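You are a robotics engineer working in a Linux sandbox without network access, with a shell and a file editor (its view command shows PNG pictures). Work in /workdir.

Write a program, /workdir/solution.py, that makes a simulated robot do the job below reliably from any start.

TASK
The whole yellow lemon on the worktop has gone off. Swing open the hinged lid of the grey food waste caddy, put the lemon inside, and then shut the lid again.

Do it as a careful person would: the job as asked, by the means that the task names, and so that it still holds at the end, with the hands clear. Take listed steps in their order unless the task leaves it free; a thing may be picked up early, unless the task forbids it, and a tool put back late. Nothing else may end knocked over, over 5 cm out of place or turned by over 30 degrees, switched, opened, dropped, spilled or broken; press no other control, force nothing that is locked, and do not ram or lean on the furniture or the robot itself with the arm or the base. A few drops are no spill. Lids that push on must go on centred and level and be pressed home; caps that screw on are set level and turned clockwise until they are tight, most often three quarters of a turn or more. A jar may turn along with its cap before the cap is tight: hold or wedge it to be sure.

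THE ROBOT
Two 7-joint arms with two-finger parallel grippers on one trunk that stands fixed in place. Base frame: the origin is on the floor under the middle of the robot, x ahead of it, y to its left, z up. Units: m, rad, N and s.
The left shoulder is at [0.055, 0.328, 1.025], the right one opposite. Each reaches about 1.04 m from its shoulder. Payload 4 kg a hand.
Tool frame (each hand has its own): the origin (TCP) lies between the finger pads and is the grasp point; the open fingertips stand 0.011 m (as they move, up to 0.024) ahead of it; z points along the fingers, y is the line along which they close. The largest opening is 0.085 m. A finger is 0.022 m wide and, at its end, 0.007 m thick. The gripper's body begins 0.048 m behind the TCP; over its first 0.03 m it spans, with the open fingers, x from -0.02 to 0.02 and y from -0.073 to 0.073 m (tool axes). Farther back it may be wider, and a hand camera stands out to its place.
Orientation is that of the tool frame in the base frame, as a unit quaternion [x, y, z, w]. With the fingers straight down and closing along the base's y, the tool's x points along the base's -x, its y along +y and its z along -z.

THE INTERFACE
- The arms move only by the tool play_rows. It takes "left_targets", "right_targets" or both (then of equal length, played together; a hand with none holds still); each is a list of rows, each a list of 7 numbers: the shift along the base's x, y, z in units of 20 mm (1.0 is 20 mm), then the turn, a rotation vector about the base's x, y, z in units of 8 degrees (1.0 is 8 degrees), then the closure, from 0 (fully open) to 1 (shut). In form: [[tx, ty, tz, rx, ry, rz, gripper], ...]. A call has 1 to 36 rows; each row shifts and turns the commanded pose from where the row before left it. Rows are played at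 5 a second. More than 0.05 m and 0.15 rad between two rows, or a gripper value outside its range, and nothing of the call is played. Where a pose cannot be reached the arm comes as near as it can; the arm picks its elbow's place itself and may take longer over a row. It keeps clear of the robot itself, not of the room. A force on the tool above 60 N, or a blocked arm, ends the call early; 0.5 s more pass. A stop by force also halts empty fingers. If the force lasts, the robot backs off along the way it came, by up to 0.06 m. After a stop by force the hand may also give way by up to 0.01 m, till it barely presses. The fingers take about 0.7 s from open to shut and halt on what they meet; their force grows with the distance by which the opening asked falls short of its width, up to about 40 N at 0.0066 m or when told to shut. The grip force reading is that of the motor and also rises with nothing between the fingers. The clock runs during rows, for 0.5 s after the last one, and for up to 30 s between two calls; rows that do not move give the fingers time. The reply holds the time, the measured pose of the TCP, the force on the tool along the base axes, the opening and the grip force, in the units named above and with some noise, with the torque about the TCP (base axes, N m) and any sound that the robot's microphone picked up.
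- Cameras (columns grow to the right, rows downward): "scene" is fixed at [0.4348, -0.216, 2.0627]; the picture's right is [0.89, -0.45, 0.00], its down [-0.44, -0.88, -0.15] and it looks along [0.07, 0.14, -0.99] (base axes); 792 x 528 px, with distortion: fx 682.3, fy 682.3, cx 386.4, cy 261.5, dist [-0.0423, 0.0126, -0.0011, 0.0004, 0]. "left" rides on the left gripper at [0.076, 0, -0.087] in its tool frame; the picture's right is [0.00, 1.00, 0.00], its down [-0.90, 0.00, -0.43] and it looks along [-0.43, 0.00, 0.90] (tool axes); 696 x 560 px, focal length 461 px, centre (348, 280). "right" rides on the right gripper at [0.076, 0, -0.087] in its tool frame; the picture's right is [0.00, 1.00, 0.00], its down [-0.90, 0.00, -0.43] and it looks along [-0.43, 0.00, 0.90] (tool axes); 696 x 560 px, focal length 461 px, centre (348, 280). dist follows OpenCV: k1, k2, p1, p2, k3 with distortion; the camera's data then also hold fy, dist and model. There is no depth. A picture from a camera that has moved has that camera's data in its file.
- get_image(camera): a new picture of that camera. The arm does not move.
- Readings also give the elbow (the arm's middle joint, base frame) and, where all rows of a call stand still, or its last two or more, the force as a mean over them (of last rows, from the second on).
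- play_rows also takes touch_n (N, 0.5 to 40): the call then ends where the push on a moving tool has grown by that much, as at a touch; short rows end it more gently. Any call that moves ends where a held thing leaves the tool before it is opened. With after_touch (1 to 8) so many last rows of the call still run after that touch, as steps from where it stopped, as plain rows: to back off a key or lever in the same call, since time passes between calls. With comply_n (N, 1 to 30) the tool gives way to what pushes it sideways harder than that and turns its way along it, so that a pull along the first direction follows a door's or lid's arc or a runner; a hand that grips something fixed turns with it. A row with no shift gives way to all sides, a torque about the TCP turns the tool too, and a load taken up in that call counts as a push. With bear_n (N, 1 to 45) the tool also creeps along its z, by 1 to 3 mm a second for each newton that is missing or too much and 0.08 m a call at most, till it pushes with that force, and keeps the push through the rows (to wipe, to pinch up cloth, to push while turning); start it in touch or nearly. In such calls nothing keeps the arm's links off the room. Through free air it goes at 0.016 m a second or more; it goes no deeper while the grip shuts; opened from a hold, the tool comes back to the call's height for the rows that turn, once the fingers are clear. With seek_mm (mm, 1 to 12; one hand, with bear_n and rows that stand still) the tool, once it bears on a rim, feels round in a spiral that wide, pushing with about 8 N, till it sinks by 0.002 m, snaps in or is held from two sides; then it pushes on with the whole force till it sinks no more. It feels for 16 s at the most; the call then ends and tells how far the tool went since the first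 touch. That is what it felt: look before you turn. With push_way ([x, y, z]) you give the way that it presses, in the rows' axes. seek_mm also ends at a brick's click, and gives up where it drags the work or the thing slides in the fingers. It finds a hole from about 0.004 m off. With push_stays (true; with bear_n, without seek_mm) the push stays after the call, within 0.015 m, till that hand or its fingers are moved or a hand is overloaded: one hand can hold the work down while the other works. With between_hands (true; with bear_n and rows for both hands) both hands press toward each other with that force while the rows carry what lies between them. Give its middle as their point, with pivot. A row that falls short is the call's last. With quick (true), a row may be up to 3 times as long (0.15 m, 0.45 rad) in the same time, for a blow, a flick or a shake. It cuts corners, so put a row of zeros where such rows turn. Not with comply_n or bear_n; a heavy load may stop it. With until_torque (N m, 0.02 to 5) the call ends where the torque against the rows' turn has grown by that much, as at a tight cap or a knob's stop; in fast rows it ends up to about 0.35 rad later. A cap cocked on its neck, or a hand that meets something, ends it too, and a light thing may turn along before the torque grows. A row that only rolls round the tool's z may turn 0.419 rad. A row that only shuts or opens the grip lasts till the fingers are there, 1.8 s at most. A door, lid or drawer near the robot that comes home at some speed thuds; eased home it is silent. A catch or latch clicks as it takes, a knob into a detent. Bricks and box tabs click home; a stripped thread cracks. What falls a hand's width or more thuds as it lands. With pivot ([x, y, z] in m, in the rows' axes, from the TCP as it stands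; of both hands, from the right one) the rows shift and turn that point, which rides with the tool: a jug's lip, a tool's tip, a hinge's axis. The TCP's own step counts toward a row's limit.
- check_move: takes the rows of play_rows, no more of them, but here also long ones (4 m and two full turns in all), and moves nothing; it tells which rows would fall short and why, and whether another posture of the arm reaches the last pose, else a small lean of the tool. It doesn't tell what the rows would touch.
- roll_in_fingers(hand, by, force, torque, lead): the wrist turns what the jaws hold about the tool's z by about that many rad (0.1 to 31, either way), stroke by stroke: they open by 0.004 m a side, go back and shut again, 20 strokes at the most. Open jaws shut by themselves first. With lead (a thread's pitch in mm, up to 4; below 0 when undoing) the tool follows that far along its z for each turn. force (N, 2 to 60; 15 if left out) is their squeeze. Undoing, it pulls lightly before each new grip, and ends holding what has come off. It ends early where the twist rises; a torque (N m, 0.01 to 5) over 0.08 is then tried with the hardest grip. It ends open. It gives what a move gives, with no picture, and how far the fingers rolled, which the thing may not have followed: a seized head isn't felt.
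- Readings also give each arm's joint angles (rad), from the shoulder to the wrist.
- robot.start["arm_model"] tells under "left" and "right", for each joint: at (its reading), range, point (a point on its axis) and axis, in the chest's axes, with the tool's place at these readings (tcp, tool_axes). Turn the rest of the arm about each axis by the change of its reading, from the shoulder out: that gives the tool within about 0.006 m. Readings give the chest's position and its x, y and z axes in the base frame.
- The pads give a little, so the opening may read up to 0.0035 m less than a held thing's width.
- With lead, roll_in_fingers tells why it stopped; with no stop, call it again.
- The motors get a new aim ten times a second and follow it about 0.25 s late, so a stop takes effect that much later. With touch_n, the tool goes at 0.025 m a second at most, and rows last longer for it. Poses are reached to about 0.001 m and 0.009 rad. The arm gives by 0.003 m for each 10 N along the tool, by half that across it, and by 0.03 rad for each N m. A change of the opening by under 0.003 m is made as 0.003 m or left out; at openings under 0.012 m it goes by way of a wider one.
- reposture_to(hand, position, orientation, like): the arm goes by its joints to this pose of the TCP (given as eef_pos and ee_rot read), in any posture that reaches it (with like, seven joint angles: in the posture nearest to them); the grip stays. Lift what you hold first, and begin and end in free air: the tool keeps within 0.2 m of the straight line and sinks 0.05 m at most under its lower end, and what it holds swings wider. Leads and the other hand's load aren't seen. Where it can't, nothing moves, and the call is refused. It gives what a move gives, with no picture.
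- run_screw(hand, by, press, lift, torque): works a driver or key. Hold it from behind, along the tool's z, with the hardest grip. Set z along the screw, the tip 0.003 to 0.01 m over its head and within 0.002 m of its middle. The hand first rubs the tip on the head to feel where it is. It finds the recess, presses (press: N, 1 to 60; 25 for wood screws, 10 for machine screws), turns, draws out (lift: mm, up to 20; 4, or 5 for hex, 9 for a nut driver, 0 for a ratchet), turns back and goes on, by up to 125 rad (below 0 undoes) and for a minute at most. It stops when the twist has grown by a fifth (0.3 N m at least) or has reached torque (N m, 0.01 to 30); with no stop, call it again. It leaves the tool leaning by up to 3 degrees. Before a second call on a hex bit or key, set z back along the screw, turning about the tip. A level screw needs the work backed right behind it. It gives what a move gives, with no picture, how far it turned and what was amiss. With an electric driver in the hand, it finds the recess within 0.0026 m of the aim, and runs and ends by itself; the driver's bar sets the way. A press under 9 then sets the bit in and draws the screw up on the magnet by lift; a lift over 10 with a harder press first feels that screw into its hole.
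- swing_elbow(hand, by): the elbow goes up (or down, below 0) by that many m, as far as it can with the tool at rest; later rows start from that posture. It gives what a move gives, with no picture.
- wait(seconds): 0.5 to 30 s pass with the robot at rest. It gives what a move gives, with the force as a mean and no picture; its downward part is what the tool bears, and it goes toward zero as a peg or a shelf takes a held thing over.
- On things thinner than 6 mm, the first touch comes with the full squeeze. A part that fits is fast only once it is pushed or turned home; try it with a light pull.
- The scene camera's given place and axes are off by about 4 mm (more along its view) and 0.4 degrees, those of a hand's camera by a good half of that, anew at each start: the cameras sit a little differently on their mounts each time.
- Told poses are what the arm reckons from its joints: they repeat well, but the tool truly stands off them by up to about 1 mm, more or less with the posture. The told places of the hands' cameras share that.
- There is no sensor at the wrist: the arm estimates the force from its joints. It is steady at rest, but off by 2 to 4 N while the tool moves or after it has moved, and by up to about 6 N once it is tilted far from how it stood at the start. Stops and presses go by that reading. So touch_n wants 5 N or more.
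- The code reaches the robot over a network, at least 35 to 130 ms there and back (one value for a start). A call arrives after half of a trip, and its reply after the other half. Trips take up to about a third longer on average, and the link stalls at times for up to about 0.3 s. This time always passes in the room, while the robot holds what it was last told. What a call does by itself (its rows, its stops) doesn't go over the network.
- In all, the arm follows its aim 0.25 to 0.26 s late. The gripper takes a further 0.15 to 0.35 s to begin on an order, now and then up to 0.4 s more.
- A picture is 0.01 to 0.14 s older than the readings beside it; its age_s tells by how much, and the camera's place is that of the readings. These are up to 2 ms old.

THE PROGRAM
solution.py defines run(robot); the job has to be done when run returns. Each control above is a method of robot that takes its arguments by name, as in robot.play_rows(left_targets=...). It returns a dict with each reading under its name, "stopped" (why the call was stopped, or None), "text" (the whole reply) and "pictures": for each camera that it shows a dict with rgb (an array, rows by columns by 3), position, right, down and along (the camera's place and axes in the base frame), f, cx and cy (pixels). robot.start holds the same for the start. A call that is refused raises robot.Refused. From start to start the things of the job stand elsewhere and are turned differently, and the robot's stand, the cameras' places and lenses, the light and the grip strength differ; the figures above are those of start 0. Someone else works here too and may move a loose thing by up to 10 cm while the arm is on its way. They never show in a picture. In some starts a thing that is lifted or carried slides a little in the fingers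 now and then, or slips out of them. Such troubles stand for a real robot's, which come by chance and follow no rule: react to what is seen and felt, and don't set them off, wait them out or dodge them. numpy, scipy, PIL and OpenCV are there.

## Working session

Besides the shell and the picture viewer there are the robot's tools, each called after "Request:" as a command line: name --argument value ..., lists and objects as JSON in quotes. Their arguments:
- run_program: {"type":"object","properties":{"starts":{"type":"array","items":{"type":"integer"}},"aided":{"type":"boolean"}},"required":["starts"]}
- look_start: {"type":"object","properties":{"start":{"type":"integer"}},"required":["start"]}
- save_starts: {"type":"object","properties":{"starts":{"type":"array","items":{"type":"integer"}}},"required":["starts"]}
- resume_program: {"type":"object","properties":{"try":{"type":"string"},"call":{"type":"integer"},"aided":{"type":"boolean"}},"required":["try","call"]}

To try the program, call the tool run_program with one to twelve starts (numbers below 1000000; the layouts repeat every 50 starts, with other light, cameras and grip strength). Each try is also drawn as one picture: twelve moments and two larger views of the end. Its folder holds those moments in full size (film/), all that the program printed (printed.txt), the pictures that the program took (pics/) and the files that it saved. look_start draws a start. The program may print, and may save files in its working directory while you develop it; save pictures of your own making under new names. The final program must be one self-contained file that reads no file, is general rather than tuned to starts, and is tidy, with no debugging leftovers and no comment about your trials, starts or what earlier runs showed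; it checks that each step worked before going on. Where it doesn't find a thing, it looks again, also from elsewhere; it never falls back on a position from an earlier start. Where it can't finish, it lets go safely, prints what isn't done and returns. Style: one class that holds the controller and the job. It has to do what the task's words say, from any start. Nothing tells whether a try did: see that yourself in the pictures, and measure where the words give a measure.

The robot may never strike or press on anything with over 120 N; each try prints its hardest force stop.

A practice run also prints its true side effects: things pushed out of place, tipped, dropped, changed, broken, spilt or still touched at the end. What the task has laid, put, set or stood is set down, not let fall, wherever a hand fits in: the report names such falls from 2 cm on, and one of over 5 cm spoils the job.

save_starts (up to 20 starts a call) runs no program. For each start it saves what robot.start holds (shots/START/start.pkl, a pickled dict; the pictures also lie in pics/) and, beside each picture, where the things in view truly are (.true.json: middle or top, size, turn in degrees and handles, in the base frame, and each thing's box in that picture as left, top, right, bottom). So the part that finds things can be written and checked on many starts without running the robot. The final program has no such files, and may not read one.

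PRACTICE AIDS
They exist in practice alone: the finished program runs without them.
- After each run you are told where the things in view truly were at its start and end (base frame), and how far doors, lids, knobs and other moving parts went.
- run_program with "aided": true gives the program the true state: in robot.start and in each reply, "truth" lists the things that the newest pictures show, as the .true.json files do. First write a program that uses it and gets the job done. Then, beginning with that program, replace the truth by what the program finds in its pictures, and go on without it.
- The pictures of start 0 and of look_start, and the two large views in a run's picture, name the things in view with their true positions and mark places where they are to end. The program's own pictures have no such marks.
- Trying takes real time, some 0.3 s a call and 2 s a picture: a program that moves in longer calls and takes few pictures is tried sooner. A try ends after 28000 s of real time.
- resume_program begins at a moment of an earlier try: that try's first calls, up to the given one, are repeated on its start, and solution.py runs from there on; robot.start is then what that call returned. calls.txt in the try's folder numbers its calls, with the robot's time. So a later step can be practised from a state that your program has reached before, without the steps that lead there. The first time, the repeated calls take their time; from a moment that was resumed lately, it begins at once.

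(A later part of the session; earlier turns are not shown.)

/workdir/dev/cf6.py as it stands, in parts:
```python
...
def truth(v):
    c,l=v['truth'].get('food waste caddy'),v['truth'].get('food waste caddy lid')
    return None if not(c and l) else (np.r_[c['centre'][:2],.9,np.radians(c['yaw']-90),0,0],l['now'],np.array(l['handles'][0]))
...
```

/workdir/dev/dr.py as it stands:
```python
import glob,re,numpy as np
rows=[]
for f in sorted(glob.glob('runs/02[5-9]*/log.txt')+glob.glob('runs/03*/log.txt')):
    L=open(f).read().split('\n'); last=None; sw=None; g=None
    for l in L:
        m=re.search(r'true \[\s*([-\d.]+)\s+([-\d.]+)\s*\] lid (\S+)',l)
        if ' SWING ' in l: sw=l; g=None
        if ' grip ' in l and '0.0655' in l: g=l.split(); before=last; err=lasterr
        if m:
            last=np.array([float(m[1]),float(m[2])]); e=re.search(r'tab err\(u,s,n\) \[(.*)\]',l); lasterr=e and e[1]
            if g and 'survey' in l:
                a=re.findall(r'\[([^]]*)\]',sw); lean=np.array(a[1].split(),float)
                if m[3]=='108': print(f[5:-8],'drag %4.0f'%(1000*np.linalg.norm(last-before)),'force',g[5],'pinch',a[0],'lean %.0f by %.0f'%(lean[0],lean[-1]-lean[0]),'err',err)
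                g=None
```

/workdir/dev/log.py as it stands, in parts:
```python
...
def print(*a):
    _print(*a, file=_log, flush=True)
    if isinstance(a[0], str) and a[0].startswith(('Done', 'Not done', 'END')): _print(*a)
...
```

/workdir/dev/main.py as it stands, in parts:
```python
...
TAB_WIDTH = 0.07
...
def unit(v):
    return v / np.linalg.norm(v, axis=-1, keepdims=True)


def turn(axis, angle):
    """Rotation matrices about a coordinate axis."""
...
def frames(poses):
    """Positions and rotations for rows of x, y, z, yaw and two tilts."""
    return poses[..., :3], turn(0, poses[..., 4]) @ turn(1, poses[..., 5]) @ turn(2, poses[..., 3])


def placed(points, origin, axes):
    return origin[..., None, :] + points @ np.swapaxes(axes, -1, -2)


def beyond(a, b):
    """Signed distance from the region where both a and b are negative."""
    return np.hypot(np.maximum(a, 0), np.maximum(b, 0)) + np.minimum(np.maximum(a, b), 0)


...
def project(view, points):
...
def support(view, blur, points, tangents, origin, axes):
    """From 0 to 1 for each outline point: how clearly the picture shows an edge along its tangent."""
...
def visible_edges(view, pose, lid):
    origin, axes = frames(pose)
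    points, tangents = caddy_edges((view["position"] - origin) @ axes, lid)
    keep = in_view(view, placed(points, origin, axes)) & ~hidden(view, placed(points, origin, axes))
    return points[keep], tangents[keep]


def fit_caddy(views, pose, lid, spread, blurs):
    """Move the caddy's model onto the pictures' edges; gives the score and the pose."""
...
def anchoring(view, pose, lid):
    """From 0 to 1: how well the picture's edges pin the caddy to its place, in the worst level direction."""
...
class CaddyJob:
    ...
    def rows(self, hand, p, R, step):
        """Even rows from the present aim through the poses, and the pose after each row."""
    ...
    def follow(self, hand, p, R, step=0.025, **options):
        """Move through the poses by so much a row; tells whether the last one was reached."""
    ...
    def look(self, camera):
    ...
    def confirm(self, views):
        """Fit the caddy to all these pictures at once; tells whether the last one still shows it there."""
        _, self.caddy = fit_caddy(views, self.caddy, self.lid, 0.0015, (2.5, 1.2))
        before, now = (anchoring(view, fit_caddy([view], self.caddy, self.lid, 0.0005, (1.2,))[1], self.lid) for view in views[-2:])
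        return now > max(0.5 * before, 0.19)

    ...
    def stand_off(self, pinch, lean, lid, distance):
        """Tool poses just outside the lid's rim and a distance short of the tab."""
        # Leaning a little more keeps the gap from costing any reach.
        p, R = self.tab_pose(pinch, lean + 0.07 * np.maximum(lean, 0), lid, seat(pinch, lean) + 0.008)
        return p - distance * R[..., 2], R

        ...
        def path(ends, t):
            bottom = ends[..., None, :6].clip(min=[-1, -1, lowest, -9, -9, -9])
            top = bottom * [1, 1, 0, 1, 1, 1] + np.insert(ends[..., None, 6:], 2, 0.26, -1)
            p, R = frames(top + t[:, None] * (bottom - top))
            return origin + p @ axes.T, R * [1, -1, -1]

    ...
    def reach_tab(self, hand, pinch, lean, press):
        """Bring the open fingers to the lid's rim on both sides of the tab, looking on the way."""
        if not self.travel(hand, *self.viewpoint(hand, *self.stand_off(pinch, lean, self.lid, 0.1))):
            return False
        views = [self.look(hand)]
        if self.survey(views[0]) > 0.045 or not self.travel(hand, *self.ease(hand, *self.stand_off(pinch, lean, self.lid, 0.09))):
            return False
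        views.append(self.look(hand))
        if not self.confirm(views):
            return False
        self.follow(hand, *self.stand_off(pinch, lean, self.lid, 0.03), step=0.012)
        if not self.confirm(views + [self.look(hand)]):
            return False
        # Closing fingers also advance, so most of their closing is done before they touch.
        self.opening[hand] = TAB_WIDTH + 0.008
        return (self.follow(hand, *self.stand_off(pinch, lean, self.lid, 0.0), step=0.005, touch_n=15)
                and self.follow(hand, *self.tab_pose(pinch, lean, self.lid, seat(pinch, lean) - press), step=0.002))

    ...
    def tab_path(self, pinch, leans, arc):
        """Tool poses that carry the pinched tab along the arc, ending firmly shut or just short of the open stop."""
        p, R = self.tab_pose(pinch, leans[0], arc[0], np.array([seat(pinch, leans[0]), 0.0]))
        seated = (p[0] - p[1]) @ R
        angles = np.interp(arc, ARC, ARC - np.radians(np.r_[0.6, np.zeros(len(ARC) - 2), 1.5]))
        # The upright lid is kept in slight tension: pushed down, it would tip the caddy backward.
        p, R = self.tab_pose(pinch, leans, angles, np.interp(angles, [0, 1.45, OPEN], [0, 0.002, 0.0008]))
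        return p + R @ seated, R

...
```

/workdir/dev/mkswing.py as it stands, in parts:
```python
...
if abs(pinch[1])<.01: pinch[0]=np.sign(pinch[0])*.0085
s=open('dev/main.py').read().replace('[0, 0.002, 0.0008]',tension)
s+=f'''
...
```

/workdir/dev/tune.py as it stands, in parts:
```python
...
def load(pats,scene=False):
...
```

Request:
resume_program --try "036_start88" --call 14 --aided true

```text
start 88: the program ran to its end; ended at 67 s after 27 calls; force stops 0; side effects: none; picture: runs/043_start88/film.png
truly, at the start (base frame, m): food waste caddy lid middle [0.672, -0.281, 1.095], turned to -0.0 degrees (shut 0.0, open 108.0); lemon middle [0.687, -0.048, 0.928]; food waste caddy middle [0.671, -0.28, 0.994], turned 37.0 degrees; food waste caddy handle middle [0.614, -0.205, 1.053], turned to -94.0 degrees (shut -94.0, open 94.0)
truly, at the end (base frame, m): food waste caddy lid middle [0.589, -0.172, 1.179], turned to 108.0 degrees (shut 0.0, open 108.0); lemon middle [0.687, -0.048, 0.928]; food waste caddy middle [0.669, -0.276, 0.994], turned 38.0 degrees; food waste caddy handle middle [0.612, -0.201, 1.053], turned to -94.0 degrees (shut -94.0, open 94.0)
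truly, parts that move: food waste caddy lid turns from 0 (shut) to 108 (open) degrees: -0 at the start, -0 to 108 on the way, 108 at the end; food waste caddy handle turns from -94 (shut) to 94 (open) degrees: -94 at the start, -94 to -94 on the way, -94 at the end
1 [2.4, 0.0, -2.3] [0.671, -0.28, 0.994] 8.6
2 [1.0, -1.5, -0.8] [0.671, -0.28, 0.994] 17.7
3 [1.1, -0.5, -1.8] [0.671, -0.279, 0.994] 26.8
4 [-0.5, -0.9, -1.5] [0.671, -0.279, 0.994] 35.7
5 [-0.6, -2.0, -1.0] [0.671, -0.278, 0.994] 44.6
6 [3.6, -1.8, -1.5] [0.67, -0.278, 0.994] 53.5
7 [2.9, -2.8, -1.2] [0.67, -0.277, 0.994] 62.3
8 [1.7, -3.7, 0.1] [0.669, -0.277, 0.994] 71.1
9 [0.2, -4.2, 1.1] [0.669, -0.277, 0.994] 80.0
10 [0.9, -3.7, 3.4] [0.668, -0.275, 0.995] 87.9
11 [0.1, -3.7, 5.0] [0.669, -0.276, 0.994] 98.1
12 [0.6, -0.8, 5.3] [0.669, -0.276, 0.994] 105.7
0.07
```

```bash
cd /workdir; python dev/mkswing.py 034_start103 1 '[0, 0.001, 0.0006]' 0.01
```

```text
034_start103 call 14
```

Request:
resume_program --try "034_start103" --call 14 --aided true

```text
start 103: the program ran to its end; ended at 64 s after 27 calls; force stops 0; side effects: none; picture: runs/044_start103/film.png
truly, at the start (base frame, m): food waste caddy lid middle [0.603, -0.206, 1.095], turned to -0.0 degrees (shut 0.0, open 108.0); lemon middle [0.715, 0.252, 0.928]; food waste caddy middle [0.604, -0.206, 0.994], turned -65.0 degrees; food waste caddy handle middle [0.689, -0.167, 1.053], turned to -94.0 degrees (shut -94.0, open 94.0)
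truly, at the end (base frame, m): food waste caddy lid middle [0.723, -0.151, 1.179], turned to 108.0 degrees (shut 0.0, open 108.0); lemon middle [0.715, 0.252, 0.928]; food waste caddy middle [0.605, -0.206, 0.994], turned -65.0 degrees; food waste caddy handle middle [0.69, -0.166, 1.053], turned to -94.0 degrees (shut -94.0, open 94.0); pause button middle [0.956, 0.11, 1.177], slid to -0.0 (shut 0.003, open 0.0); spray rocker middle [0.947, 0.116, 1.151], turned to 0.0 degrees (shut 12.0, open 0.0); spray head middle [0.963, 0.104, 1.139], slid to -0.0 (shut 0.0, open 0.15)
truly, parts that move: food waste caddy lid turns from 0 (shut) to 108 (open) degrees: -0 at the start, -0 to 108 on the way, 108 at the end; food waste caddy handle turns from -94 (shut) to 94 (open) degrees: -94 at the start, -94 to -94 on the way, -94 at the end; pause button slides from 3 (shut) to 0 (open) mm: -0 at the start, -0 to -0 on the way, -0 at the end; spray rocker turns from 12 (shut) to 0 (open) degrees: 0 at the start, 0 to 0 on the way, 0 at the end; spray head slides from 0 (shut) to 150 (open) mm: -0 at the start, -0 to -0 on the way, -0 at the end; tap spout turns from -29 (shut) to 75 (open) degrees: -29.3 at the start, -29.3 to -29.3 on the way, -29.3 at the end
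1 [2.8, 0.5, -0.6] [0.605, -0.206, 0.994] 8.8
2 [2.0, 0.0, -2.6] [0.605, -0.205, 0.994] 17.5
3 [3.2, 0.7, -1.5] [0.605, -0.205, 0.994] 26.5
4 [1.6, -0.8, -2.1] [0.605, -0.205, 0.994] 35.6
5 [3.1, 0.2, -2.7] [0.605, -0.205, 0.994] 44.5
6 [1.1, 0.2, -1.0] [0.605, -0.205, 0.994] 53.4
7 [0.4, 2.2, -2.5] [0.605, -0.206, 0.994] 62.5
8 [0.9, -0.5, -2.4] [0.605, -0.205, 0.994] 71.4
9 [1.3, 0.5, -1.7] [0.605, -0.206, 0.994] 80.6
10 [-0.6, 2.5, -1.2] [0.605, -0.206, 0.994] 89.6
11 [1.8, 1.4, 0.4] [0.605, -0.206, 0.994] 98.7
12 [3.4, 1.6, 1.3] [0.605, -0.206, 0.994] 106.2
0.07
```

```bash
cd /workdir; python dev/mkswing.py 036_start91 1 '[0, 0.001, 0.0006]' 0.01
```

```text
036_start91 call 14
```

Request:
resume_program --try "036_start91" --call 14 --aided true

```text
start 91: the program ran to its end; ended at 61 s after 27 calls; force stops 0; side effects: none; picture: runs/045_start91/film.png
truly, at the start (base frame, m): food waste caddy lid middle [0.454, -0.555, 1.095], turned to -0.0 degrees (shut 0.0, open 108.0); lemon middle [0.532, -0.339, 0.928]; food waste caddy middle [0.455, -0.555, 0.994], turned -97.0 degrees; food waste caddy handle middle [0.548, -0.567, 1.053], turned to -94.0 degrees (shut -94.0, open 94.0); sponge middle [0.449, -0.859, 0.914]
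truly, at the end (base frame, m): food waste caddy lid middle [0.584, -0.571, 1.179], turned to 108.0 degrees (shut 0.0, open 108.0); lemon middle [0.532, -0.339, 0.928]; food waste caddy middle [0.454, -0.555, 0.994], turned -97.0 degrees; food waste caddy handle middle [0.547, -0.567, 1.053], turned to -94.0 degrees (shut -94.0, open 94.0); pause button middle [0.824, -0.598, 1.177], slid to -0.0 (shut 0.003, open 0.0); spray rocker middle [0.822, -0.588, 1.151], turned to 0.0 degrees (shut 12.0, open 0.0); spray head middle [0.825, -0.607, 1.139], slid to -0.0 (shut 0.0, open 0.15); tap spout middle [0.866, -0.753, 1.191], turned to -29.3 degrees (shut -29.0, open 75.0)
truly, parts that move: food waste caddy lid turns from 0 (shut) to 108 (open) degrees: -0 at the start, -0 to 108 on the way, 108 at the end; food waste caddy handle turns from -94 (shut) to 94 (open) degrees: -94 at the start, -94 to -94 on the way, -94 at the end; pause button slides from 3 (shut) to 0 (open) mm: -0 at the start, -0 to -0 on the way, -0 at the end; spray rocker turns from 12 (shut) to 0 (open) degrees: 0 at the start, 0 to 0 on the way, 0 at the end; spray head slides from 0 (shut) to 150 (open) mm: -0 at the start, -0 to -0 on the way, -0 at the end; tap spout turns from -29 (shut) to 75 (open) degrees: -29.3 at the start, -29.3 to -29.3 on the way, -29.3 at the end
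1 [-2.7, 0.7, -2.0] [0.454, -0.555, 0.994] 8.9
2 [-0.6, 0.5, -1.9] [0.454, -0.555, 0.994] 18.0
3 [-1.3, 0.5, -2.3] [0.454, -0.555, 0.994] 27.0
4 [-1.1, 0.9, -2.1] [0.453, -0.555, 0.994] 36.2
5 [-1.4, 0.0, -0.9] [0.454, -0.555, 0.994] 44.9
6 [-1.7, 1.9, -1.1] [0.454, -0.554, 0.994] 54.0
7 [-0.7, 0.3, -0.6] [0.454, -0.555, 0.994] 62.9
8 [-2.6, 0.7, -1.1] [0.454, -0.555, 0.994] 71.9
9 [-1.2, 0.1, -1.2] [0.454, -0.555, 0.994] 80.9
10 [-1.6, 0.6, -1.0] [0.454, -0.555, 0.994] 90.0
11 [-0.9, 0.2, 0.0] [0.454, -0.555, 0.994] 98.8
12 [-1.3, 0.4, 1.7] [0.454, -0.555, 0.994] 106.4
0.0699
```

```bash
cd /workdir; python - <<'E'
s=open('dev/main.py').read()
old="""        self.follow(hand, *self.stand_off(pinch, lean, self.lid, 0.03), step=0.012)
        if not self.confirm(views + [self.look(hand)]):
            return False
"""
new="""        for steps_left in (3, 2, 1):
            _, p, R = self.rows(hand, *self.stand_off(pinch, lean, self.lid, 0.03), 0.002)
            self.follow(hand, p[len(p) // steps_left - 1], R[len(p) // steps_left - 1], step=0.01)
            if not self.confirm(views + [self.look(hand)]):
                return False
"""
assert old in s
s=s.replace(old,new).replace("[0, 0.002, 0.0008]","[0, 0.0012, 0.0007]")
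open('dev/main.py','w').write(s)
E
grep -n -A22 "def reach_tab" dev/main.py
```

```text
897:    def reach_tab(self, hand, pinch, lean, press):
898-        """Bring the open fingers to the lid's rim on both sides of the tab, looking on the way."""
899-        if not self.travel(hand, *self.viewpoint(hand, *self.stand_off(pinch, lean, self.lid, 0.1))):
900-            return False
901-        views = [self.look(hand)]
902-        if self.survey(views[0]) > 0.045 or not self.travel(hand, *self.ease(hand, *self.stand_off(pinch, lean, self.lid, 0.09))):
903-            return False
904-        views.append(self.look(hand))
905-        if not self.confirm(views):
906-            return False
907-        for steps_left in (3, 2, 1):
908-            _, p, R = self.rows(hand, *self.stand_off(pinch, lean, self.lid, 0.03), 0.002)
909-            self.follow(hand, p[len(p) // steps_left - 1], R[len(p) // steps_left - 1], step=0.01)
910-            if not self.confirm(views + [self.look(hand)]):
911-                return False
912-        # Closing fingers also advance, so most of their closing is done before they touch.
913-        self.opening[hand] = TAB_WIDTH + 0.008
914-        return (self.follow(hand, *self.stand_off(pinch, lean, self.lid, 0.0), step=0.005, touch_n=15)
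915-                and self.follow(hand, *self.tab_pose(pinch, lean, self.lid, seat(pinch, lean) - press), step=0.002))
916-
917-    def holds_tab(self, hand):
918-        return abs(self.width(hand) - TAB_WIDTH) < 0.0025 and self.state[hand + "_grasp_force"] > 3
919-
```

```bash
cd /workdir; python - <<'E'
s=open('dev/main.py').read()
old=s[s.index("        for steps_left in (3, 2, 1):"):s.index("            if not self.confirm(views + [self.look(hand)]):")]
new="""        for share in (1 / 3, 1 / 2, 1):
            self.follow(hand, *between(self.aim[hand], self.stand_off(pinch, lean, self.lid, 0.03), share), step=0.01)
"""
s=s.replace(old,new)
s=s.replace('''def beyond(a, b):''','''def between(first, last, share):
    """The pose a share of the way from one pose to another."""
    twist = Rotation.from_matrix(last[1] @ first[1].T).as_rotvec()
    return first[0] + share * (last[0] - first[0]), Rotation.from_rotvec(share * twist).as_matrix() @ first[1]


def beyond(a, b):''')
open('dev/main.py','w').write(s)
E
export OMP_NUM_THREADS=1; timeout 300 python dev/kin.py 6000 6050 real;  cp dev/main.py dev/main_v10.py; cat dev/main.py dev/log.py > solution.py
```

```text
6016 L16 caddy caddy [ 0.73 -0.07]    4 lemon [0.68 0.11]   {'l hand follow<set_down<put_in<bin_lemon': -6, 'l hand grip<set_down<put_in<bin_lemon': -6}
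6026 L26 caddy caddy [ 0.67 -0.31]   -5 lemon [0.59 0.04] Not done: put the lemon inside, shut the lid (the lemon can't be brought into the caddy).  
6034 L34 lemon caddy [ 0.65 -0.27]  168 lemon [0.69 0.41]   {'l hand follow<set_down<put_in<bin_lemon': -3, 'l hand grip<set_down<put_in<bin_lemon': -3}
6036 L36 lemon caddy [ 0.67 -0.26] -135 lemon [0.62 0.25]  {'FALL 20': 1} {'l hand follow<set_down<put_in<bin_lemon': -7, 'l hand grip<set_down<put_in<bin_lemon': -7}
6049 L49 caddy caddy [ 0.64 -0.27]  -88 lemon [0.59 0.35]   {'l hand follow<set_down<put_in<bin_lemon': -7, 'l hand grip<set_down<put_in<bin_lemon': -7}
runs 50 not done 1 with hits 4
```

Request:
run_program --starts '[7,57,84,96,47,49,18,20,22,26,11,8]' --aided true

```text
start 7: the program ran to its end; ended at 179 s after 73 calls; force stops 0; side effects: none; picture: runs/046_start7/film.png
truly, at the start (base frame, m): food waste caddy lid middle [0.424, -0.526, 1.096], turned to -0.0 degrees (shut 0.0, open 108.0); lemon middle [0.669, -0.226, 0.928]; food waste caddy middle [0.424, -0.527, 0.995], turned 144.0 degrees; food waste caddy handle middle [0.368, -0.602, 1.054], turned to -94.0 degrees (shut -94.0, open 94.0); sponge middle [0.414, -0.824, 0.914]; greasy plate middle [0.159, -1.036, 0.91], turned -135.0 degrees
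truly, at the end (base frame, m): food waste caddy lid middle [0.418, -0.53, 1.096], turned to -0.0 degrees (shut 0.0, open 108.0); food waste caddy middle [0.419, -0.532, 0.995], turned 146.0 degrees; food waste caddy handle middle [0.365, -0.609, 1.054], turned to -94.0 degrees (shut -94.0, open 94.0)
truly, parts that move: food waste caddy lid turns from 0 (shut) to 108 (open) degrees: -0 at the start, -0 to 108 on the way, -0 at the end; food waste caddy handle turns from -94 (shut) to 94 (open) degrees: -94 at the start, -94 to -94 on the way, -94 at the end; pause button slides from 3 (shut) to 0 (open) mm: -0 at the start, -0 to -0 on the way, -0 at the end; spray rocker turns from 12 (shut) to 0 (open) degrees: 0 at the start, 0 to 0 on the way, 0 at the end; spray head slides from 0 (shut) to 150 (open) mm: -0 at the start, -0 to -0 on the way, -0 at the end; tap spout turns from -29 (shut) to 75 (open) degrees: -29.3 at the start, -29.3 to -29.3 on the way, -29.3 at the end
Done: the lemon lies in the caddy and the lid is shut.
END 179.1 cpu 19

start 57: the program ran to its end; ended at 179 s after 73 calls; force stops 0; side effects: none; picture: runs/046_start57/film.png
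truly, at the start (base frame, m): food waste caddy lid middle [0.424, -0.526, 1.096], turned to -0.0 degrees (shut 0.0, open 108.0); lemon middle [0.669, -0.226, 0.928]; food waste caddy middle [0.424, -0.527, 0.995], turned 144.0 degrees; food waste caddy handle middle [0.368, -0.602, 1.054], turned to -94.0 degrees (shut -94.0, open 94.0)
truly, at the end (base frame, m): food waste caddy lid middle [0.417, -0.525, 1.095], turned to -0.0 degrees (shut 0.0, open 108.0); food waste caddy middle [0.417, -0.526, 0.994], turned 144.0 degrees; food waste caddy handle middle [0.362, -0.602, 1.053], turned to -94.0 degrees (shut -94.0, open 94.0)
truly, parts that move: food waste caddy lid turns from 0 (shut) to 108 (open) degrees: -0 at the start, -0 to 108 on the way, -0 at the end; food waste caddy handle turns from -94 (shut) to 94 (open) degrees: -94 at the start, -94 to -94 on the way, -94 at the end; pause button slides from 3 (shut) to 0 (open) mm: -0 at the start, -0 to -0 on the way, -0 at the end; spray rocker turns from 12 (shut) to 0 (open) degrees: 0 at the start, 0 to 0 on the way, 0 at the end; spray head slides from 0 (shut) to 150 (open) mm: -0 at the start, -0 to -0 on the way, -0 at the end; tap spout turns from -29 (shut) to 75 (open) degrees: -29.3 at the start, -29.3 to -29.3 on the way, -29.3 at the end
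Done: the lemon lies in the caddy and the lid is shut.
END 178.5 cpu 20

start 84: the program ran to its end; ended at 225 s after 87 calls; force stops 0; side effects: none; picture: runs/046_start84/film.png
truly, at the start (base frame, m): food waste caddy lid middle [0.649, -0.269, 1.095], turned to -0.0 degrees (shut 0.0, open 108.0); lemon middle [0.694, 0.409, 0.928]; food waste caddy middle [0.65, -0.269, 0.994], turned -102.0 degrees; food waste caddy handle middle [0.742, -0.288, 1.053], turned to -94.0 degrees (shut -94.0, open 94.0)
truly, at the end (base frame, m): food waste caddy lid middle [0.632, -0.204, 1.095], turned to -0.0 degrees (shut 0.0, open 108.0); lemon middle [0.669, -0.217, 0.932]; food waste caddy middle [0.633, -0.204, 0.994], turned -105.0 degrees
truly, parts that move: food waste caddy lid turns from 0 (shut) to 108 (open) degrees: -0 at the start, -0 to 108 on the way, -0 at the end; food waste caddy handle turns from -94 (shut) to 94 (open) degrees: -94 at the start, -94 to -94 on the way, -94 at the end; spray rocker turns from 12 (shut) to 0 (open) degrees: 0 at the start, 0 to 0 on the way, 0 at the end; spray head slides from 0 (shut) to 150 (open) mm: -0 at the start, -0 to -0 on the way, -0 at the end; pause button slides from 3 (shut) to 0 (open) mm: -0 at the start, -0 to -0 on the way, -0 at the end; toaster browning dial turns from 0 (shut) to 250 (open) degrees: 100 at the start, 100 to 100 on the way, 100 at the end
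Done: the lemon lies in the caddy and the lid is shut.
END 224.6 cpu 25

start 96: the program ran to its end; ended at 178 s after 68 calls; force stops 0; side effects: none; picture: runs/046_start96/film.png
truly, at the start (base frame, m): food waste caddy lid middle [0.605, -0.162, 1.095], turned to -0.0 degrees (shut 0.0, open 108.0); lemon middle [0.847, 0.124, 0.928]; food waste caddy middle [0.604, -0.161, 0.994], turned 48.0 degrees; food waste caddy handle middle [0.534, -0.098, 1.053], turned to -94.0 degrees (shut -94.0, open 94.0); sponge middle [0.697, -0.47, 0.914]; greasy plate middle [0.442, -0.682, 0.91], turned -135.0 degrees
truly, at the end (base frame, m): food waste caddy lid middle [0.601, -0.157, 1.095], turned to -0.0 degrees (shut 0.0, open 108.0); food waste caddy middle [0.6, -0.156, 0.994], turned 49.0 degrees; dish cloth middle [0.11, -0.797, 0.901], its own corners [[0.111, -0.601, 0.901], [-0.08, -0.788, 0.902], [0.106, -0.984, 0.901], [0.297, -0.797, 0.903]], 100% lying open; tall glass middle [0.269, -0.933, 0.975], turned -135.0 degrees; tumbler middle [0.343, -0.852, 0.946], turned -135.0 degrees; greasy plate middle [0.442, -0.682, 0.91], turned -135.0 degrees
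truly, parts that move: food waste caddy lid turns from 0 (shut) to 108 (open) degrees: -0 at the start, -0 to 108 on the way, -0 at the end; food waste caddy handle turns from -94 (shut) to 94 (open) degrees: -94 at the start, -94 to -94 on the way, -94 at the end; spray rocker turns from 12 (shut) to 0 (open) degrees: 0 at the start, 0 to 0 on the way, 0 at the end; pause button slides from 3 (shut) to 0 (open) mm: -0 at the start, -0 to -0 on the way, -0 at the end; spray head slides from 0 (shut) to 150 (open) mm: -0 at the start, -0 to -0 on the way, -0 at the end
Done: the lemon lies in the caddy and the lid is shut.
END 177.7 cpu 23

start 47: the program ran to its end; ended at 163 s after 67 calls; force stops 0; side effects: none; picture: runs/046_start47/film.png
truly, at the start (base frame, m): food waste caddy lid middle [0.541, -0.395, 1.095], turned to -0.0 degrees (shut 0.0, open 108.0); lemon middle [0.555, -0.042, 0.928]; food waste caddy middle [0.54, -0.395, 0.994], turned 95.0 degrees; food waste caddy handle middle [0.447, -0.403, 1.053], turned to -94.0 degrees (shut -94.0, open 94.0)
truly, at the end (base frame, m): food waste caddy lid middle [0.511, -0.4, 1.095], turned to -0.0 degrees (shut 0.0, open 108.0); food waste caddy middle [0.51, -0.4, 0.994], turned 96.0 degrees; food waste caddy handle middle [0.417, -0.409, 1.053], turned to -94.0 degrees (shut -94.0, open 94.0)
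truly, parts that move: food waste caddy lid turns from 0 (shut) to 108 (open) degrees: -0 at the start, -0 to 108 on the way, -0 at the end; food waste caddy handle turns from -94 (shut) to 94 (open) degrees: -94 at the start, -94 to -94 on the way, -94 at the end
Done: the lemon lies in the caddy and the lid is shut.
END 163.0 cpu 21

start 49: the program ran to its end; ended at 253 s after 97 calls; force stops 0; side effects: none; picture: runs/046_start49/film.png
truly, at the start (base frame, m): food waste caddy lid middle [0.645, -0.342, 1.095], turned to -0.0 degrees (shut 0.0, open 108.0); lemon middle [0.594, 0.346, 0.928]; food waste caddy middle [0.645, -0.341, 0.994], turned 1.0 degrees; food waste caddy handle middle [0.643, -0.247, 1.053], turned to -94.0 degrees (shut -94.0, open 94.0)
truly, at the end (base frame, m): food waste caddy lid middle [0.641, -0.331, 1.095], turned to -0.0 degrees (shut 0.0, open 108.0); lemon middle [0.648, -0.306, 0.932]; food waste caddy middle [0.641, -0.33, 0.994], turned 0.0 degrees
truly, parts that move: food waste caddy lid turns from 0 (shut) to 108 (open) degrees: -0 at the start, -0 to 108 on the way, -0 at the end; food waste caddy handle turns from -94 (shut) to 94 (open) degrees: -94 at the start, -94 to -94 on the way, -94 at the end; spray rocker turns from 12 (shut) to 0 (open) degrees: 0 at the start, 0 to 0 on the way, 0 at the end; spray head slides from 0 (shut) to 150 (open) mm: -0 at the start, -0 to -0 on the way, -0 at the end; pause button slides from 3 (shut) to 0 (open) mm: -0 at the start, -0 to -0 on the way, -0 at the end
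Done: the lemon lies in the caddy and the lid is shut.
END 252.8 cpu 33

start 18: the program ran to its end; ended at 233 s after 87 calls; force stops 0; side effects: none; picture: runs/046_start18/film.png
truly, at the start (base frame, m): food waste caddy lid middle [0.609, -0.198, 1.095], turned to -0.0 degrees (shut 0.0, open 108.0); lemon middle [0.714, 0.091, 0.928]; food waste caddy middle [0.609, -0.197, 0.994], turned 15.0 degrees; food waste caddy handle middle [0.584, -0.107, 1.053], turned to -94.0 degrees (shut -94.0, open 94.0)
truly, at the end (base frame, m): food waste caddy lid middle [0.624, -0.124, 1.095], turned to -0.0 degrees (shut 0.0, open 108.0); lemon middle [0.678, -0.116, 0.932]; food waste caddy middle [0.624, -0.123, 0.994], turned 20.0 degrees
truly, parts that move: food waste caddy lid turns from 0 (shut) to 108 (open) degrees: -0 at the start, -0 to 108 on the way, -0 at the end; food waste caddy handle turns from -94 (shut) to 94 (open) degrees: -94 at the start, -94 to -94 on the way, -94 at the end; pause button slides from 3 (shut) to 0 (open) mm: -0 at the start, -0 to -0 on the way, -0 at the end; spray rocker turns from 12 (shut) to 0 (open) degrees: 0 at the start, 0 to 0 on the way, 0 at the end; spray head slides from 0 (shut) to 150 (open) mm: -0 at the start, -0 to -0 on the way, -0 at the end; strainer knob slides from 0 (shut) to 4 (open) mm: 0 at the start, 0 to 0 on the way, 0 at the end; tap spout turns from -29 (shut) to 75 (open) degrees: -29.3 at the start, -29.3 to -29.3 on the way, -29.3 at the end; tap temperature collar turns from 0 (shut) to 80 (open) degrees: 0 at the start, 0 to 0 on the way, 0 at the end
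Done: the lemon lies in the caddy and the lid is shut.
END 232.8 cpu 24

start 20: the program ran to its end; ended at 262 s after 109 calls; force stops 0; side effects: none; picture: runs/046_start20/film.png
truly, at the start (base frame, m): food waste caddy lid middle [0.654, -0.123, 1.095], turned to -0.0 degrees (shut 0.0, open 108.0); lemon middle [0.574, 0.077, 0.928]; food waste caddy middle [0.653, -0.122, 0.994], turned 41.0 degrees; food waste caddy handle middle [0.592, -0.051, 1.053], turned to -94.0 degrees (shut -94.0, open 94.0)
truly, at the end (base frame, m): food waste caddy lid middle [0.643, -0.117, 1.095], turned to -0.0 degrees (shut 0.0, open 108.0); lemon middle [0.635, -0.132, 0.932]; food waste caddy middle [0.642, -0.116, 0.994], turned 41.0 degrees
truly, parts that move: food waste caddy lid turns from 0 (shut) to 108 (open) degrees: -0 at the start, -0 to 108 on the way, -0 at the end; food waste caddy handle turns from -94 (shut) to 94 (open) degrees: -94 at the start, -94 to -94 on the way, -94 at the end; pause button slides from 3 (shut) to 0 (open) mm: -0 at the start, -0 to -0 on the way, -0 at the end; spray rocker turns from 12 (shut) to 0 (open) degrees: 0 at the start, 0 to 0 on the way, 0 at the end; spray head slides from 0 (shut) to 150 (open) mm: -0 at the start, -0 to -0 on the way, -0 at the end
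Done: the lemon lies in the caddy and the lid is shut.
END 262.3 cpu 24

start 22: the program ran to its end; ended at 193 s after 74 calls; force stops 0; side effects: none; picture: runs/046_start22/film.png
truly, at the start (base frame, m): food waste caddy lid middle [0.605, 0.013, 1.095], turned to -0.0 degrees (shut 0.0, open 108.0); lemon middle [0.537, 0.389, 0.928]; food waste caddy middle [0.606, 0.013, 0.994], turned -109.0 degrees
truly, at the end (base frame, m): food waste caddy lid middle [0.612, 0.009, 1.095], turned to -0.0 degrees (shut 0.0, open 108.0); lemon middle [0.614, -0.004, 0.932]; food waste caddy middle [0.613, 0.009, 0.994], turned -110.0 degrees
truly, parts that move: food waste caddy lid turns from 0 (shut) to 108 (open) degrees: -0 at the start, -0 to 108 on the way, -0 at the end; food waste caddy handle turns from -94 (shut) to 94 (open) degrees: -94 at the start, -94 to -94 on the way, -94 at the end; spray rocker turns from 12 (shut) to 0 (open) degrees: 0 at the start, 0 to 0 on the way, 0 at the end; spray head slides from 0 (shut) to 150 (open) mm: -0 at the start, -0 to -0 on the way, -0 at the end; pause button slides from 3 (shut) to 0 (open) mm: -0 at the start, -0 to -0 on the way, -0 at the end; tap spout turns from -29 (shut) to 75 (open) degrees: -29.3 at the start, -29.3 to -29.3 on the way, -29.3 at the end
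Done: the lemon lies in the caddy and the lid is shut.
END 192.7 cpu 20

start 26: the program ran to its end; ended at 181 s after 70 calls; force stops 0; side effects: none; picture: runs/046_start26/film.png
truly, at the start (base frame, m): food waste caddy lid middle [0.691, -0.221, 1.096], turned to -0.0 degrees (shut 0.0, open 108.0); lemon middle [0.592, 0.04, 0.928]; food waste caddy middle [0.691, -0.221, 0.995], turned 94.0 degrees; food waste caddy handle middle [0.597, -0.227, 1.053], turned to -94.0 degrees (shut -94.0, open 94.0)
truly, at the end (base frame, m): food waste caddy lid middle [0.684, -0.219, 1.095], turned to -0.0 degrees (shut 0.0, open 108.0); lemon middle [0.715, -0.27, 0.932]; food waste caddy middle [0.683, -0.219, 0.994], turned 94.0 degrees
truly, parts that move: food waste caddy lid turns from 0 (shut) to 108 (open) degrees: -0 at the start, -0 to 108 on the way, -0 at the end; food waste caddy handle turns from -94 (shut) to 94 (open) degrees: -94 at the start, -94 to -94 on the way, -94 at the end; spray head slides from 0 (shut) to 150 (open) mm: -0 at the start, -0 to -0 on the way, -0 at the end; tap lever turns from 0 (shut) to 24 (open) degrees: 0 at the start, 0 to 0 on the way, 0 at the end; tap temperature collar turns from 0 (shut) to 80 (open) degrees: 0 at the start, 0 to 0 on the way, 0 at the end
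Done: the lemon lies in the caddy and the lid is shut.
END 180.8 cpu 21

start 11: the program ran to its end; ended at 180 s after 69 calls; force stops 0; side effects: none; picture: runs/046_start11/film.png
truly, at the start (base frame, m): food waste caddy lid middle [0.568, -0.121, 1.095], turned to -0.0 degrees (shut 0.0, open 108.0); lemon middle [0.607, 0.331, 0.928]; food waste caddy middle [0.569, -0.12, 0.994], turned -49.0 degrees; food waste caddy handle middle [0.64, -0.059, 1.053], turned to -94.0 degrees (shut -94.0, open 94.0)
truly, at the end (base frame, m): food waste caddy lid middle [0.569, -0.119, 1.095], turned to -0.0 degrees (shut 0.0, open 108.0); lemon middle [0.567, -0.134, 0.932]; food waste caddy middle [0.57, -0.118, 0.994], turned -49.0 degrees
truly, parts that move: food waste caddy lid turns from 0 (shut) to 108 (open) degrees: -0 at the start, -0 to 108 on the way, -0 at the end; food waste caddy handle turns from -94 (shut) to 94 (open) degrees: -94 at the start, -94 to -94 on the way, -94 at the end; pause button slides from 3 (shut) to 0 (open) mm: -0 at the start, -0 to -0 on the way, -0 at the end; spray rocker turns from 12 (shut) to 0 (open) degrees: 0 at the start, 0 to 0 on the way, 0 at the end; spray head slides from 0 (shut) to 150 (open) mm: -0 at the start, -0 to -0 on the way, -0 at the end; tap spout turns from -29 (shut) to 75 (open) degrees: -29.3 at the start, -29.3 to -29.3 on the way, -29.3 at the end; toaster browning dial turns from 0 (shut) to 250 (open) degrees: 100 at the start, 100 to 100 on the way, 100 at the end; strainer knob slides from 0 (shut) to 4 (open) mm: 0 at the start, 0 to 0 on the way, 0 at the end
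Done: the lemon lies in the caddy and the lid is shut.
END 179.4 cpu 20

start 8: the program ran to its end; ended at 165 s after 67 calls; force stops 0; side effects: none; picture: runs/046_start8/film.png
truly, at the start (base frame, m): food waste caddy lid middle [0.678, -0.261, 1.095], turned to -0.0 degrees (shut 0.0, open 108.0); lemon middle [0.701, 0.103, 0.928]; food waste caddy middle [0.679, -0.261, 0.994], turned -70.0 degrees; food waste caddy handle middle [0.767, -0.23, 1.053], turned to -94.0 degrees (shut -94.0, open 94.0)
truly, at the end (base frame, m): food waste caddy lid middle [0.682, -0.256, 1.095], turned to -0.0 degrees (shut 0.0, open 108.0); lemon middle [0.665, -0.239, 0.932]
truly, parts that move: food waste caddy lid turns from 0 (shut) to 108 (open) degrees: -0 at the start, -0 to 108 on the way, -0 at the end; food waste caddy handle turns from -94 (shut) to 94 (open) degrees: -94 at the start, -94 to -94 on the way, -94 at the end; pause button slides from 3 (shut) to 0 (open) mm: -0 at the start, -0 to -0 on the way, -0 at the end; spray rocker turns from 12 (shut) to 0 (open) degrees: 0 at the start, 0 to 0 on the way, 0 at the end; spray head slides from 0 (shut) to 150 (open) mm: -0 at the start, -0 to -0 on the way, -0 at the end; strainer knob slides from 0 (shut) to 4 (open) mm: 0 at the start, 0 to 0 on the way, 0 at the end; tap spout turns from -29 (shut) to 75 (open) degrees: -29.3 at the start, -29.3 to -29.3 on the way, -29.3 at the end
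Done: the lemon lies in the caddy and the lid is shut.
END 164.5 cpu 21
```

```bash
cd /workdir; for d in runs/046_*; do echo $d; grep -E '!!|##|confirm False|swing False|NO ROUTE|LAY|PICK.*False|PUT.*False' $d/log.txt | cut -c1-170;  grep -oE 'true \[[^]]*\]' $d/log.txt | uniq | tr '\n' ' '; echo; done; python dev/dr.py | grep 046_; grep -E 'SWING|confirm|survey|grip|back_off' runs/046_start47/log.txt | cut -c1-170
```

```text
runs/046_start11
true [ 0.569 -0.12 ] true [ 0.57  -0.119] true [ 0.57  -0.118] 
runs/046_start18
 38.5 confirm False score 0.06 true [ 0.632 -0.138] lid -0 xy err [-23. -57.] tab err(u,s,n) [ 50.  -45.4   0.8]
 43.5 swing False
217.2   ## heard: thud
true [ 0.609 -0.197] true [ 0.632 -0.138] true [ 0.636 -0.128] true [ 0.628 -0.123] true [ 0.624 -0.123] 
runs/046_start20
183.3 confirm False score 0.69 true [ 0.64  -0.112] lid 108 xy err [ 2. -1.] tab err(u,s,n) [-2.1  0.3 -0.9]
188.1 swing False
true [ 0.653 -0.122] true [ 0.64  -0.112] true [ 0.642 -0.116] 
runs/046_start22
true [0.606 0.013] true [0.614 0.01 ] true [0.613 0.009] 
runs/046_start26
true [ 0.691 -0.221] true [ 0.687 -0.223] true [ 0.687 -0.22 ] true [ 0.683 -0.219] 
runs/046_start47
true [ 0.54  -0.395] true [ 0.511 -0.398] true [ 0.51 -0.4 ] 
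runs/046_start49
 38.0 swing False
136.3 LAY left [0.616 0.04  0.932] 0.0847
true [ 0.645 -0.341] true [ 0.642 -0.331] true [ 0.641 -0.33 ] 
runs/046_start57
135.6   !! right None [('right hand out of reach, approached as far as the arm can', 'row 1')] [0.9, -1.7, -1.1] [ 0.223 -0.269 -0.437] 0.006 [-1.962, 0.812, -0.574, 1.29
true [ 0.424 -0.527] true [ 0.418 -0.531] true [ 0.417 -0.526] 
runs/046_start7
true [ 0.424 -0.527] true [ 0.42  -0.531] true [ 0.419 -0.532] 
runs/046_start8
true [ 0.679 -0.261] true [ 0.682 -0.258] true [ 0.683 -0.255] 
runs/046_start84
 38.9 confirm False score 0.12 true [ 0.62 -0.2 ] lid -0 xy err [ 32. -68.] tab err(u,s,n) [-44.5  67.4   1.2]
 43.8 swing False
true [ 0.65  -0.269] true [ 0.62 -0.2 ] true [ 0.631 -0.204] true [ 0.633 -0.204] 
runs/046_start96
true [ 0.604 -0.161] true [ 0.599 -0.154] true [ 0.6   -0.156] 
 20.1 SWING 0.5 right [-0.009  0.     1.   ] [  5. -15. -45. -75.]
 31.4 survey 0.0090 score 0.59 true [ 0.54  -0.395] lid -0 xy err [-3. -1.] tab err(u,s,n) [-2.7 -0.1  0.7]
 34.2 confirm True score 0.49 true [ 0.54  -0.395] lid -0 xy err [-3. -1.] tab err(u,s,n) [-2.5  0.4  0.4]
 35.3 confirm True score 0.50 true [ 0.54  -0.395] lid -0 xy err [-3. -1.] tab err(u,s,n) [-2.4  0.2  0.4]
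 36.5 confirm True score 0.53 true [ 0.54  -0.395] lid -0 xy err [-3. -1.] tab err(u,s,n) [-2.4  0.3  0.1]
 37.7 confirm True score 0.52 true [ 0.54  -0.395] lid -0 xy err [-3. -2.] tab err(u,s,n) [-2.6  0.4  0.1]
 43.0 grip right 0.0655 0.0699 23.3 [1.1, -1.6, -0.8]
 56.3 back_off 0.0699 [2.4, -0.8, 0.8] [-0.597, -0.239, -0.035, 1.395, -0.332, 1.534, 0.588]
 62.7 survey 0.0288 score 0.52 true [ 0.511 -0.398] lid 108 xy err [-3. -1.] tab err(u,s,n) [-1.2 -1.   1.7]
 87.9 grip right 0.0000 0.0499 37.1 [0.4, -3.1, 2.5]
 97.7 survey 0.0019 score 0.50 true [ 0.511 -0.398] lid 108 xy err [-1. -1.] tab err(u,s,n) [-1.4 -1.2  1.7]
111.7 grip right 0.0720 0.072 0.0 [1.2, -2.0, -1.0]
117.6 SWING 0.5 right [-0.009  0.     1.   ] [  0. -20. -50. -80.]
123.7 survey 0.0021 score 0.52 true [ 0.511 -0.398] lid 108 xy err [-3. -2.] tab err(u,s,n) [-1.5 -0.1  1.2]
125.6 confirm True score 0.51 true [ 0.511 -0.398] lid 108 xy err [-4. -2.] tab err(u,s,n) [-0.5 -1.4  1.1]
127.0 confirm True score 0.52 true [ 0.511 -0.398] lid 108 xy err [-3. -2.] tab err(u,s,n) [-1.3 -0.1  1.2]
128.4 confirm True score 0.51 true [ 0.511 -0.398] lid 108 xy err [-3. -2.] tab err(u,s,n) [-1.4 -0.1  1.3]
129.8 confirm True score 0.52 true [ 0.511 -0.398] lid 108 xy err [-2. -1.] tab err(u,s,n) [-1.5 -1.5  1.2]
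135.2 grip right 0.0655 0.0699 22.1 [2.5, -0.9, -2.1]
150.1 back_off 0.0699 [2.4, -0.7, 7.4] [-0.019, 0.648, 0.244, 0.754, -0.155, 1.763, 0.278]
157.5 survey 0.0040 score 0.57 true [ 0.51 -0.4 ] lid -0 xy err [-3. -1.] tab err(u,s,n) [-2.9 -0.7  0.4]
```

```bash
cd /workdir; grep -E 'SWING|confirm|survey|swing' runs/046_start20/log.txt | cut -c1-150 | tail -16; cat > dev/cf9.py <<'E'
import sys; sys.path.insert(0,'dev')
from cf6 import *
V=pickle.load(open('runs/046_start20/views.pkl','rb')); i=int(np.argmin([abs(v['t']-183.3) for v in V])); lid=V[i]['lid']; ims=[]
k=i
while V[k-1]['why']=='reach_tab': k-=1
for x in (V[k+1],V[i-1],V[i]):
    v=x['view']; im=v['rgb'].copy(); q=fit_caddy([v],V[i]['caddy'],lid,.0005,(1.2,))[1]
    p,t=visible_edges(v,q,lid); o,A=frames(q); s=support(v,1.2,p,t,o,A)
    n=unit(np.cross(t,p-(v['position']-o)@A)); w=(n@turn(2,np.arange(4)*np.pi/4)[...,0].T)**2; print(len(p),w.sum(0),s@w/w.sum(0),anchoring(v,q,lid))
    for u,k in zip(project(v,placed(p,o,A)),s): cv2.circle(im,tuple(np.round(u).astype(int)),2,(0,255,0) if k>.25 else (255,0,0),-1)
    ims.append(cv2.resize(im,None,fx=.8,fy=.8,interpolation=cv2.INTER_AREA))
cv2.imwrite('dev/z.png',np.hstack(ims)[...,::-1])
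E
python dev/cf9.py
```

```text
149.3 survey 0.0024 score 0.53 true [ 0.64  -0.112] lid 108 xy err [-0.  0.] tab err(u,s,n) [ 0.2 -1.9  0.1]
168.5 SWING 1.1 right [-0.009  0.122 -1.   ] [17.5 17.5 17.5 17.5]
174.0 survey 0.0090 score 0.42 true [ 0.64  -0.112] lid 108 xy err [-7. -4.] tab err(u,s,n) [-0.2 -4.8  3. ]
179.2 confirm True score 0.66 true [ 0.64  -0.112] lid 108 xy err [ 0. -1.] tab err(u,s,n) [-1.4 -0.4 -0.1]
180.7 confirm True score 0.64 true [ 0.64  -0.112] lid 108 xy err [-1. -0.] tab err(u,s,n) [-0.3  0.6 -0.7]
182.1 confirm True score 0.66 true [ 0.64  -0.112] lid 108 xy err [ 0. -1.] tab err(u,s,n) [-1.  -0.  -0.7]
183.3 confirm False score 0.69 true [ 0.64  -0.112] lid 108 xy err [ 2. -1.] tab err(u,s,n) [-2.1  0.3 -0.9]
188.1 swing False
200.3 SWING 1.1 right [-0.009  0.122  1.   ] [17.5 17.5 17.5 17.5]
212.6 survey 0.0049 score 0.41 true [ 0.64  -0.112] lid 108 xy err [-1.  1.] tab err(u,s,n) [-0.4  0.8 -0.3]
217.6 confirm True score 0.54 true [ 0.64  -0.112] lid 108 xy err [ 2. -0.] tab err(u,s,n) [-1.8  0.3  0.1]
218.8 confirm True score 0.54 true [ 0.64  -0.112] lid 108 xy err [ 2. -0.] tab err(u,s,n) [-2.   0.4 -0.2]
220.0 confirm True score 0.54 true [ 0.64  -0.112] lid 108 xy err [1. 0.] tab err(u,s,n) [-1.8  0.5  0. ]
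221.2 confirm True score 0.49 true [ 0.64  -0.112] lid 108 xy err [ 1. -0.] tab err(u,s,n) [-1.8  0.2  0.2]
254.0 survey 0.0047 score 0.46 true [ 0.642 -0.116] lid -0 xy err [-0.  2.] tab err(u,s,n) [-0.5  2.   2.4]
254.0 swing True
58 [31.   17.84 13.92 27.08] [0.7  0.59 0.61 0.72] 0.5650446569639374
44 [29.74 16.1   5.49 19.13] [0.7  0.63 0.4  0.67] 0.4019870992303052
37 [27.21 14.37  3.16 16.  ] [0.72 0.65 0.07 0.65] 0.21832976458004352
```

View /workdir/dev/z.png

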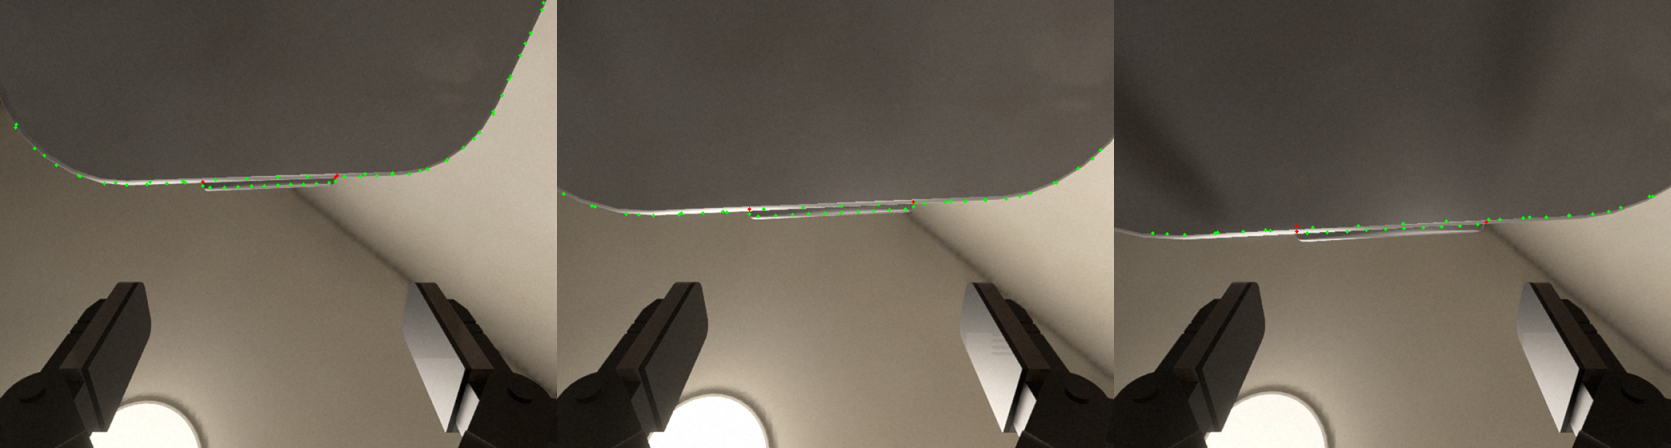

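```bash
cd /workdir; cat > dev/cf10.py <<'E'
import sys; sys.path.insert(0,'dev')
from cf6 import *
def parts(v,pose,lid):
    pose=fit_caddy([v],pose,lid,.0005,(1.2,))[1]
    (p,t),(o,A)=visible_edges(v,pose,lid),frames(pose)
    if len(p)<20: return np.r_[np.zeros(4),np.full(4,99),np.zeros(4),np.full(4,99)]
    n=unit(np.cross(t,p-(v['position']-o)@A)); w=(n@turn(2,np.arange(4)*np.pi/4)[...,0].T)**2; s=support(v,1.2,p,t,o,A)
    k=np.abs(np.abs(p[:,1])-TAB_WIDTH/2)>1e-6
    return np.r_[s@w,w.sum(0),s[k]@w[k],w[k].sum(0)]
def one(f):
    try: V=pickle.load(open(f,'rb'))
    except Exception: return []
    out=[]; i=0
    while i<len(V):
        if V[i]['why']!='reach_tab': i+=1; continue
        k=i
        while k+1<len(V) and V[k+1]['why']=='reach_tab': k+=1
        S=V[i:k+1]; i=k+1
        if len(S)<2 or not truth(S[0]): continue
        T,now,h=truth(S[0]); lid=S[0]['lid']
        if abs(np.radians(now)-lid)>.1 or np.cos(T[3]-S[1]['caddy'][3])<0: continue
        pose=S[1]['caddy']; rng=np.random.default_rng(i)
        for n,x in enumerate(S[1:]):
            moved=np.linalg.norm(truth(x)[2]-h)
            pose=fit_caddy([y['view'] for y in S[:2]]+[x['view']]*(n>0),pose,lid,.0015,(2.5,1.2))[1]
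            out.append([f,x['t'],moved,0,*parts(x['view'],pose,lid)])
            if moved>.004: break
            if n:
              for d in range(8):
                m=rng.uniform(.02,.1); a=d*np.pi/4+pose[3]+rng.normal()*.15
                out.append([f,x['t'],m,1,*parts(x['view'],pose+[m*np.cos(a),m*np.sin(a),0,rng.normal()*m,0,0],lid)])
    return out
if __name__=='__main__':
    with Pool(2) as p: R=sum(p.map(one,sorted(glob.glob('runs/02[4-9]*/views.pkl')+glob.glob('runs/0[34]*/views.pkl')),1),[])
    pickle.dump(R,open('dev/R10.pkl','wb'))
E
OMP_NUM_THREADS=1 python dev/cf10.py; cat > dev/cf11.py <<'E'
import pickle,numpy as np
np.set_printoptions(precision=2,suppress=True,linewidth=200)
R0=pickle.load(open('dev/R10.pkl','rb')); R=np.array([r[1:] for r in R0],float); pos=R[:,1]<.004; syn=R[:,2]==1; real=~pos&~syn; print(pos.sum(),real.sum(),syn.sum())
for o,n in ((3,'all'),(11,'no ends')):
  for k in (1,2.5,4):
    a=((R[:,o:o+4]+.4*k)/(R[:,o+4:o+8]+k)).min(1)
    print(n,k,'pos',np.sort(a[pos])[:6],'real',np.sort(a[real])[-4:],'syn accept',[round((a[syn]>c).mean(),3) for c in (.18,.2,.22,.25)])
E
python dev/cf11.py
```

```text
372 13 1648
all 1 pos [0.17 0.2  0.21 0.24 0.25 0.25] real [0.07 0.07 0.08 0.14] syn accept [np.float64(0.023), np.float64(0.015), np.float64(0.01), np.float64(0.004)]
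all 2.5 pos [0.22 0.23 0.24 0.26 0.26 0.26] real [0.08 0.09 0.09 0.17] syn accept [np.float64(0.048), np.float64(0.029), np.float64(0.016), np.float64(0.007)]
all 4 pos [0.24 0.26 0.26 0.27 0.27 0.27] real [0.09 0.1  0.12 0.2 ] syn accept [np.float64(0.093), np.float64(0.066), np.float64(0.032), np.float64(0.013)]
no ends 1 pos [0.24 0.26 0.26 0.27 0.28 0.28] real [0.07 0.08 0.08 0.15] syn accept [np.float64(0.077), np.float64(0.062), np.float64(0.05), np.float64(0.036)]
no ends 2.5 pos [0.27 0.27 0.27 0.28 0.29 0.29] real [0.09 0.09 0.12 0.18] syn accept [np.float64(0.119), np.float64(0.092), np.float64(0.066), np.float64(0.05)]
no ends 4 pos [0.27 0.27 0.28 0.29 0.29 0.29] real [0.1  0.11 0.15 0.2 ] syn accept [np.float64(0.178), np.float64(0.132), np.float64(0.1), np.float64(0.06)]
```

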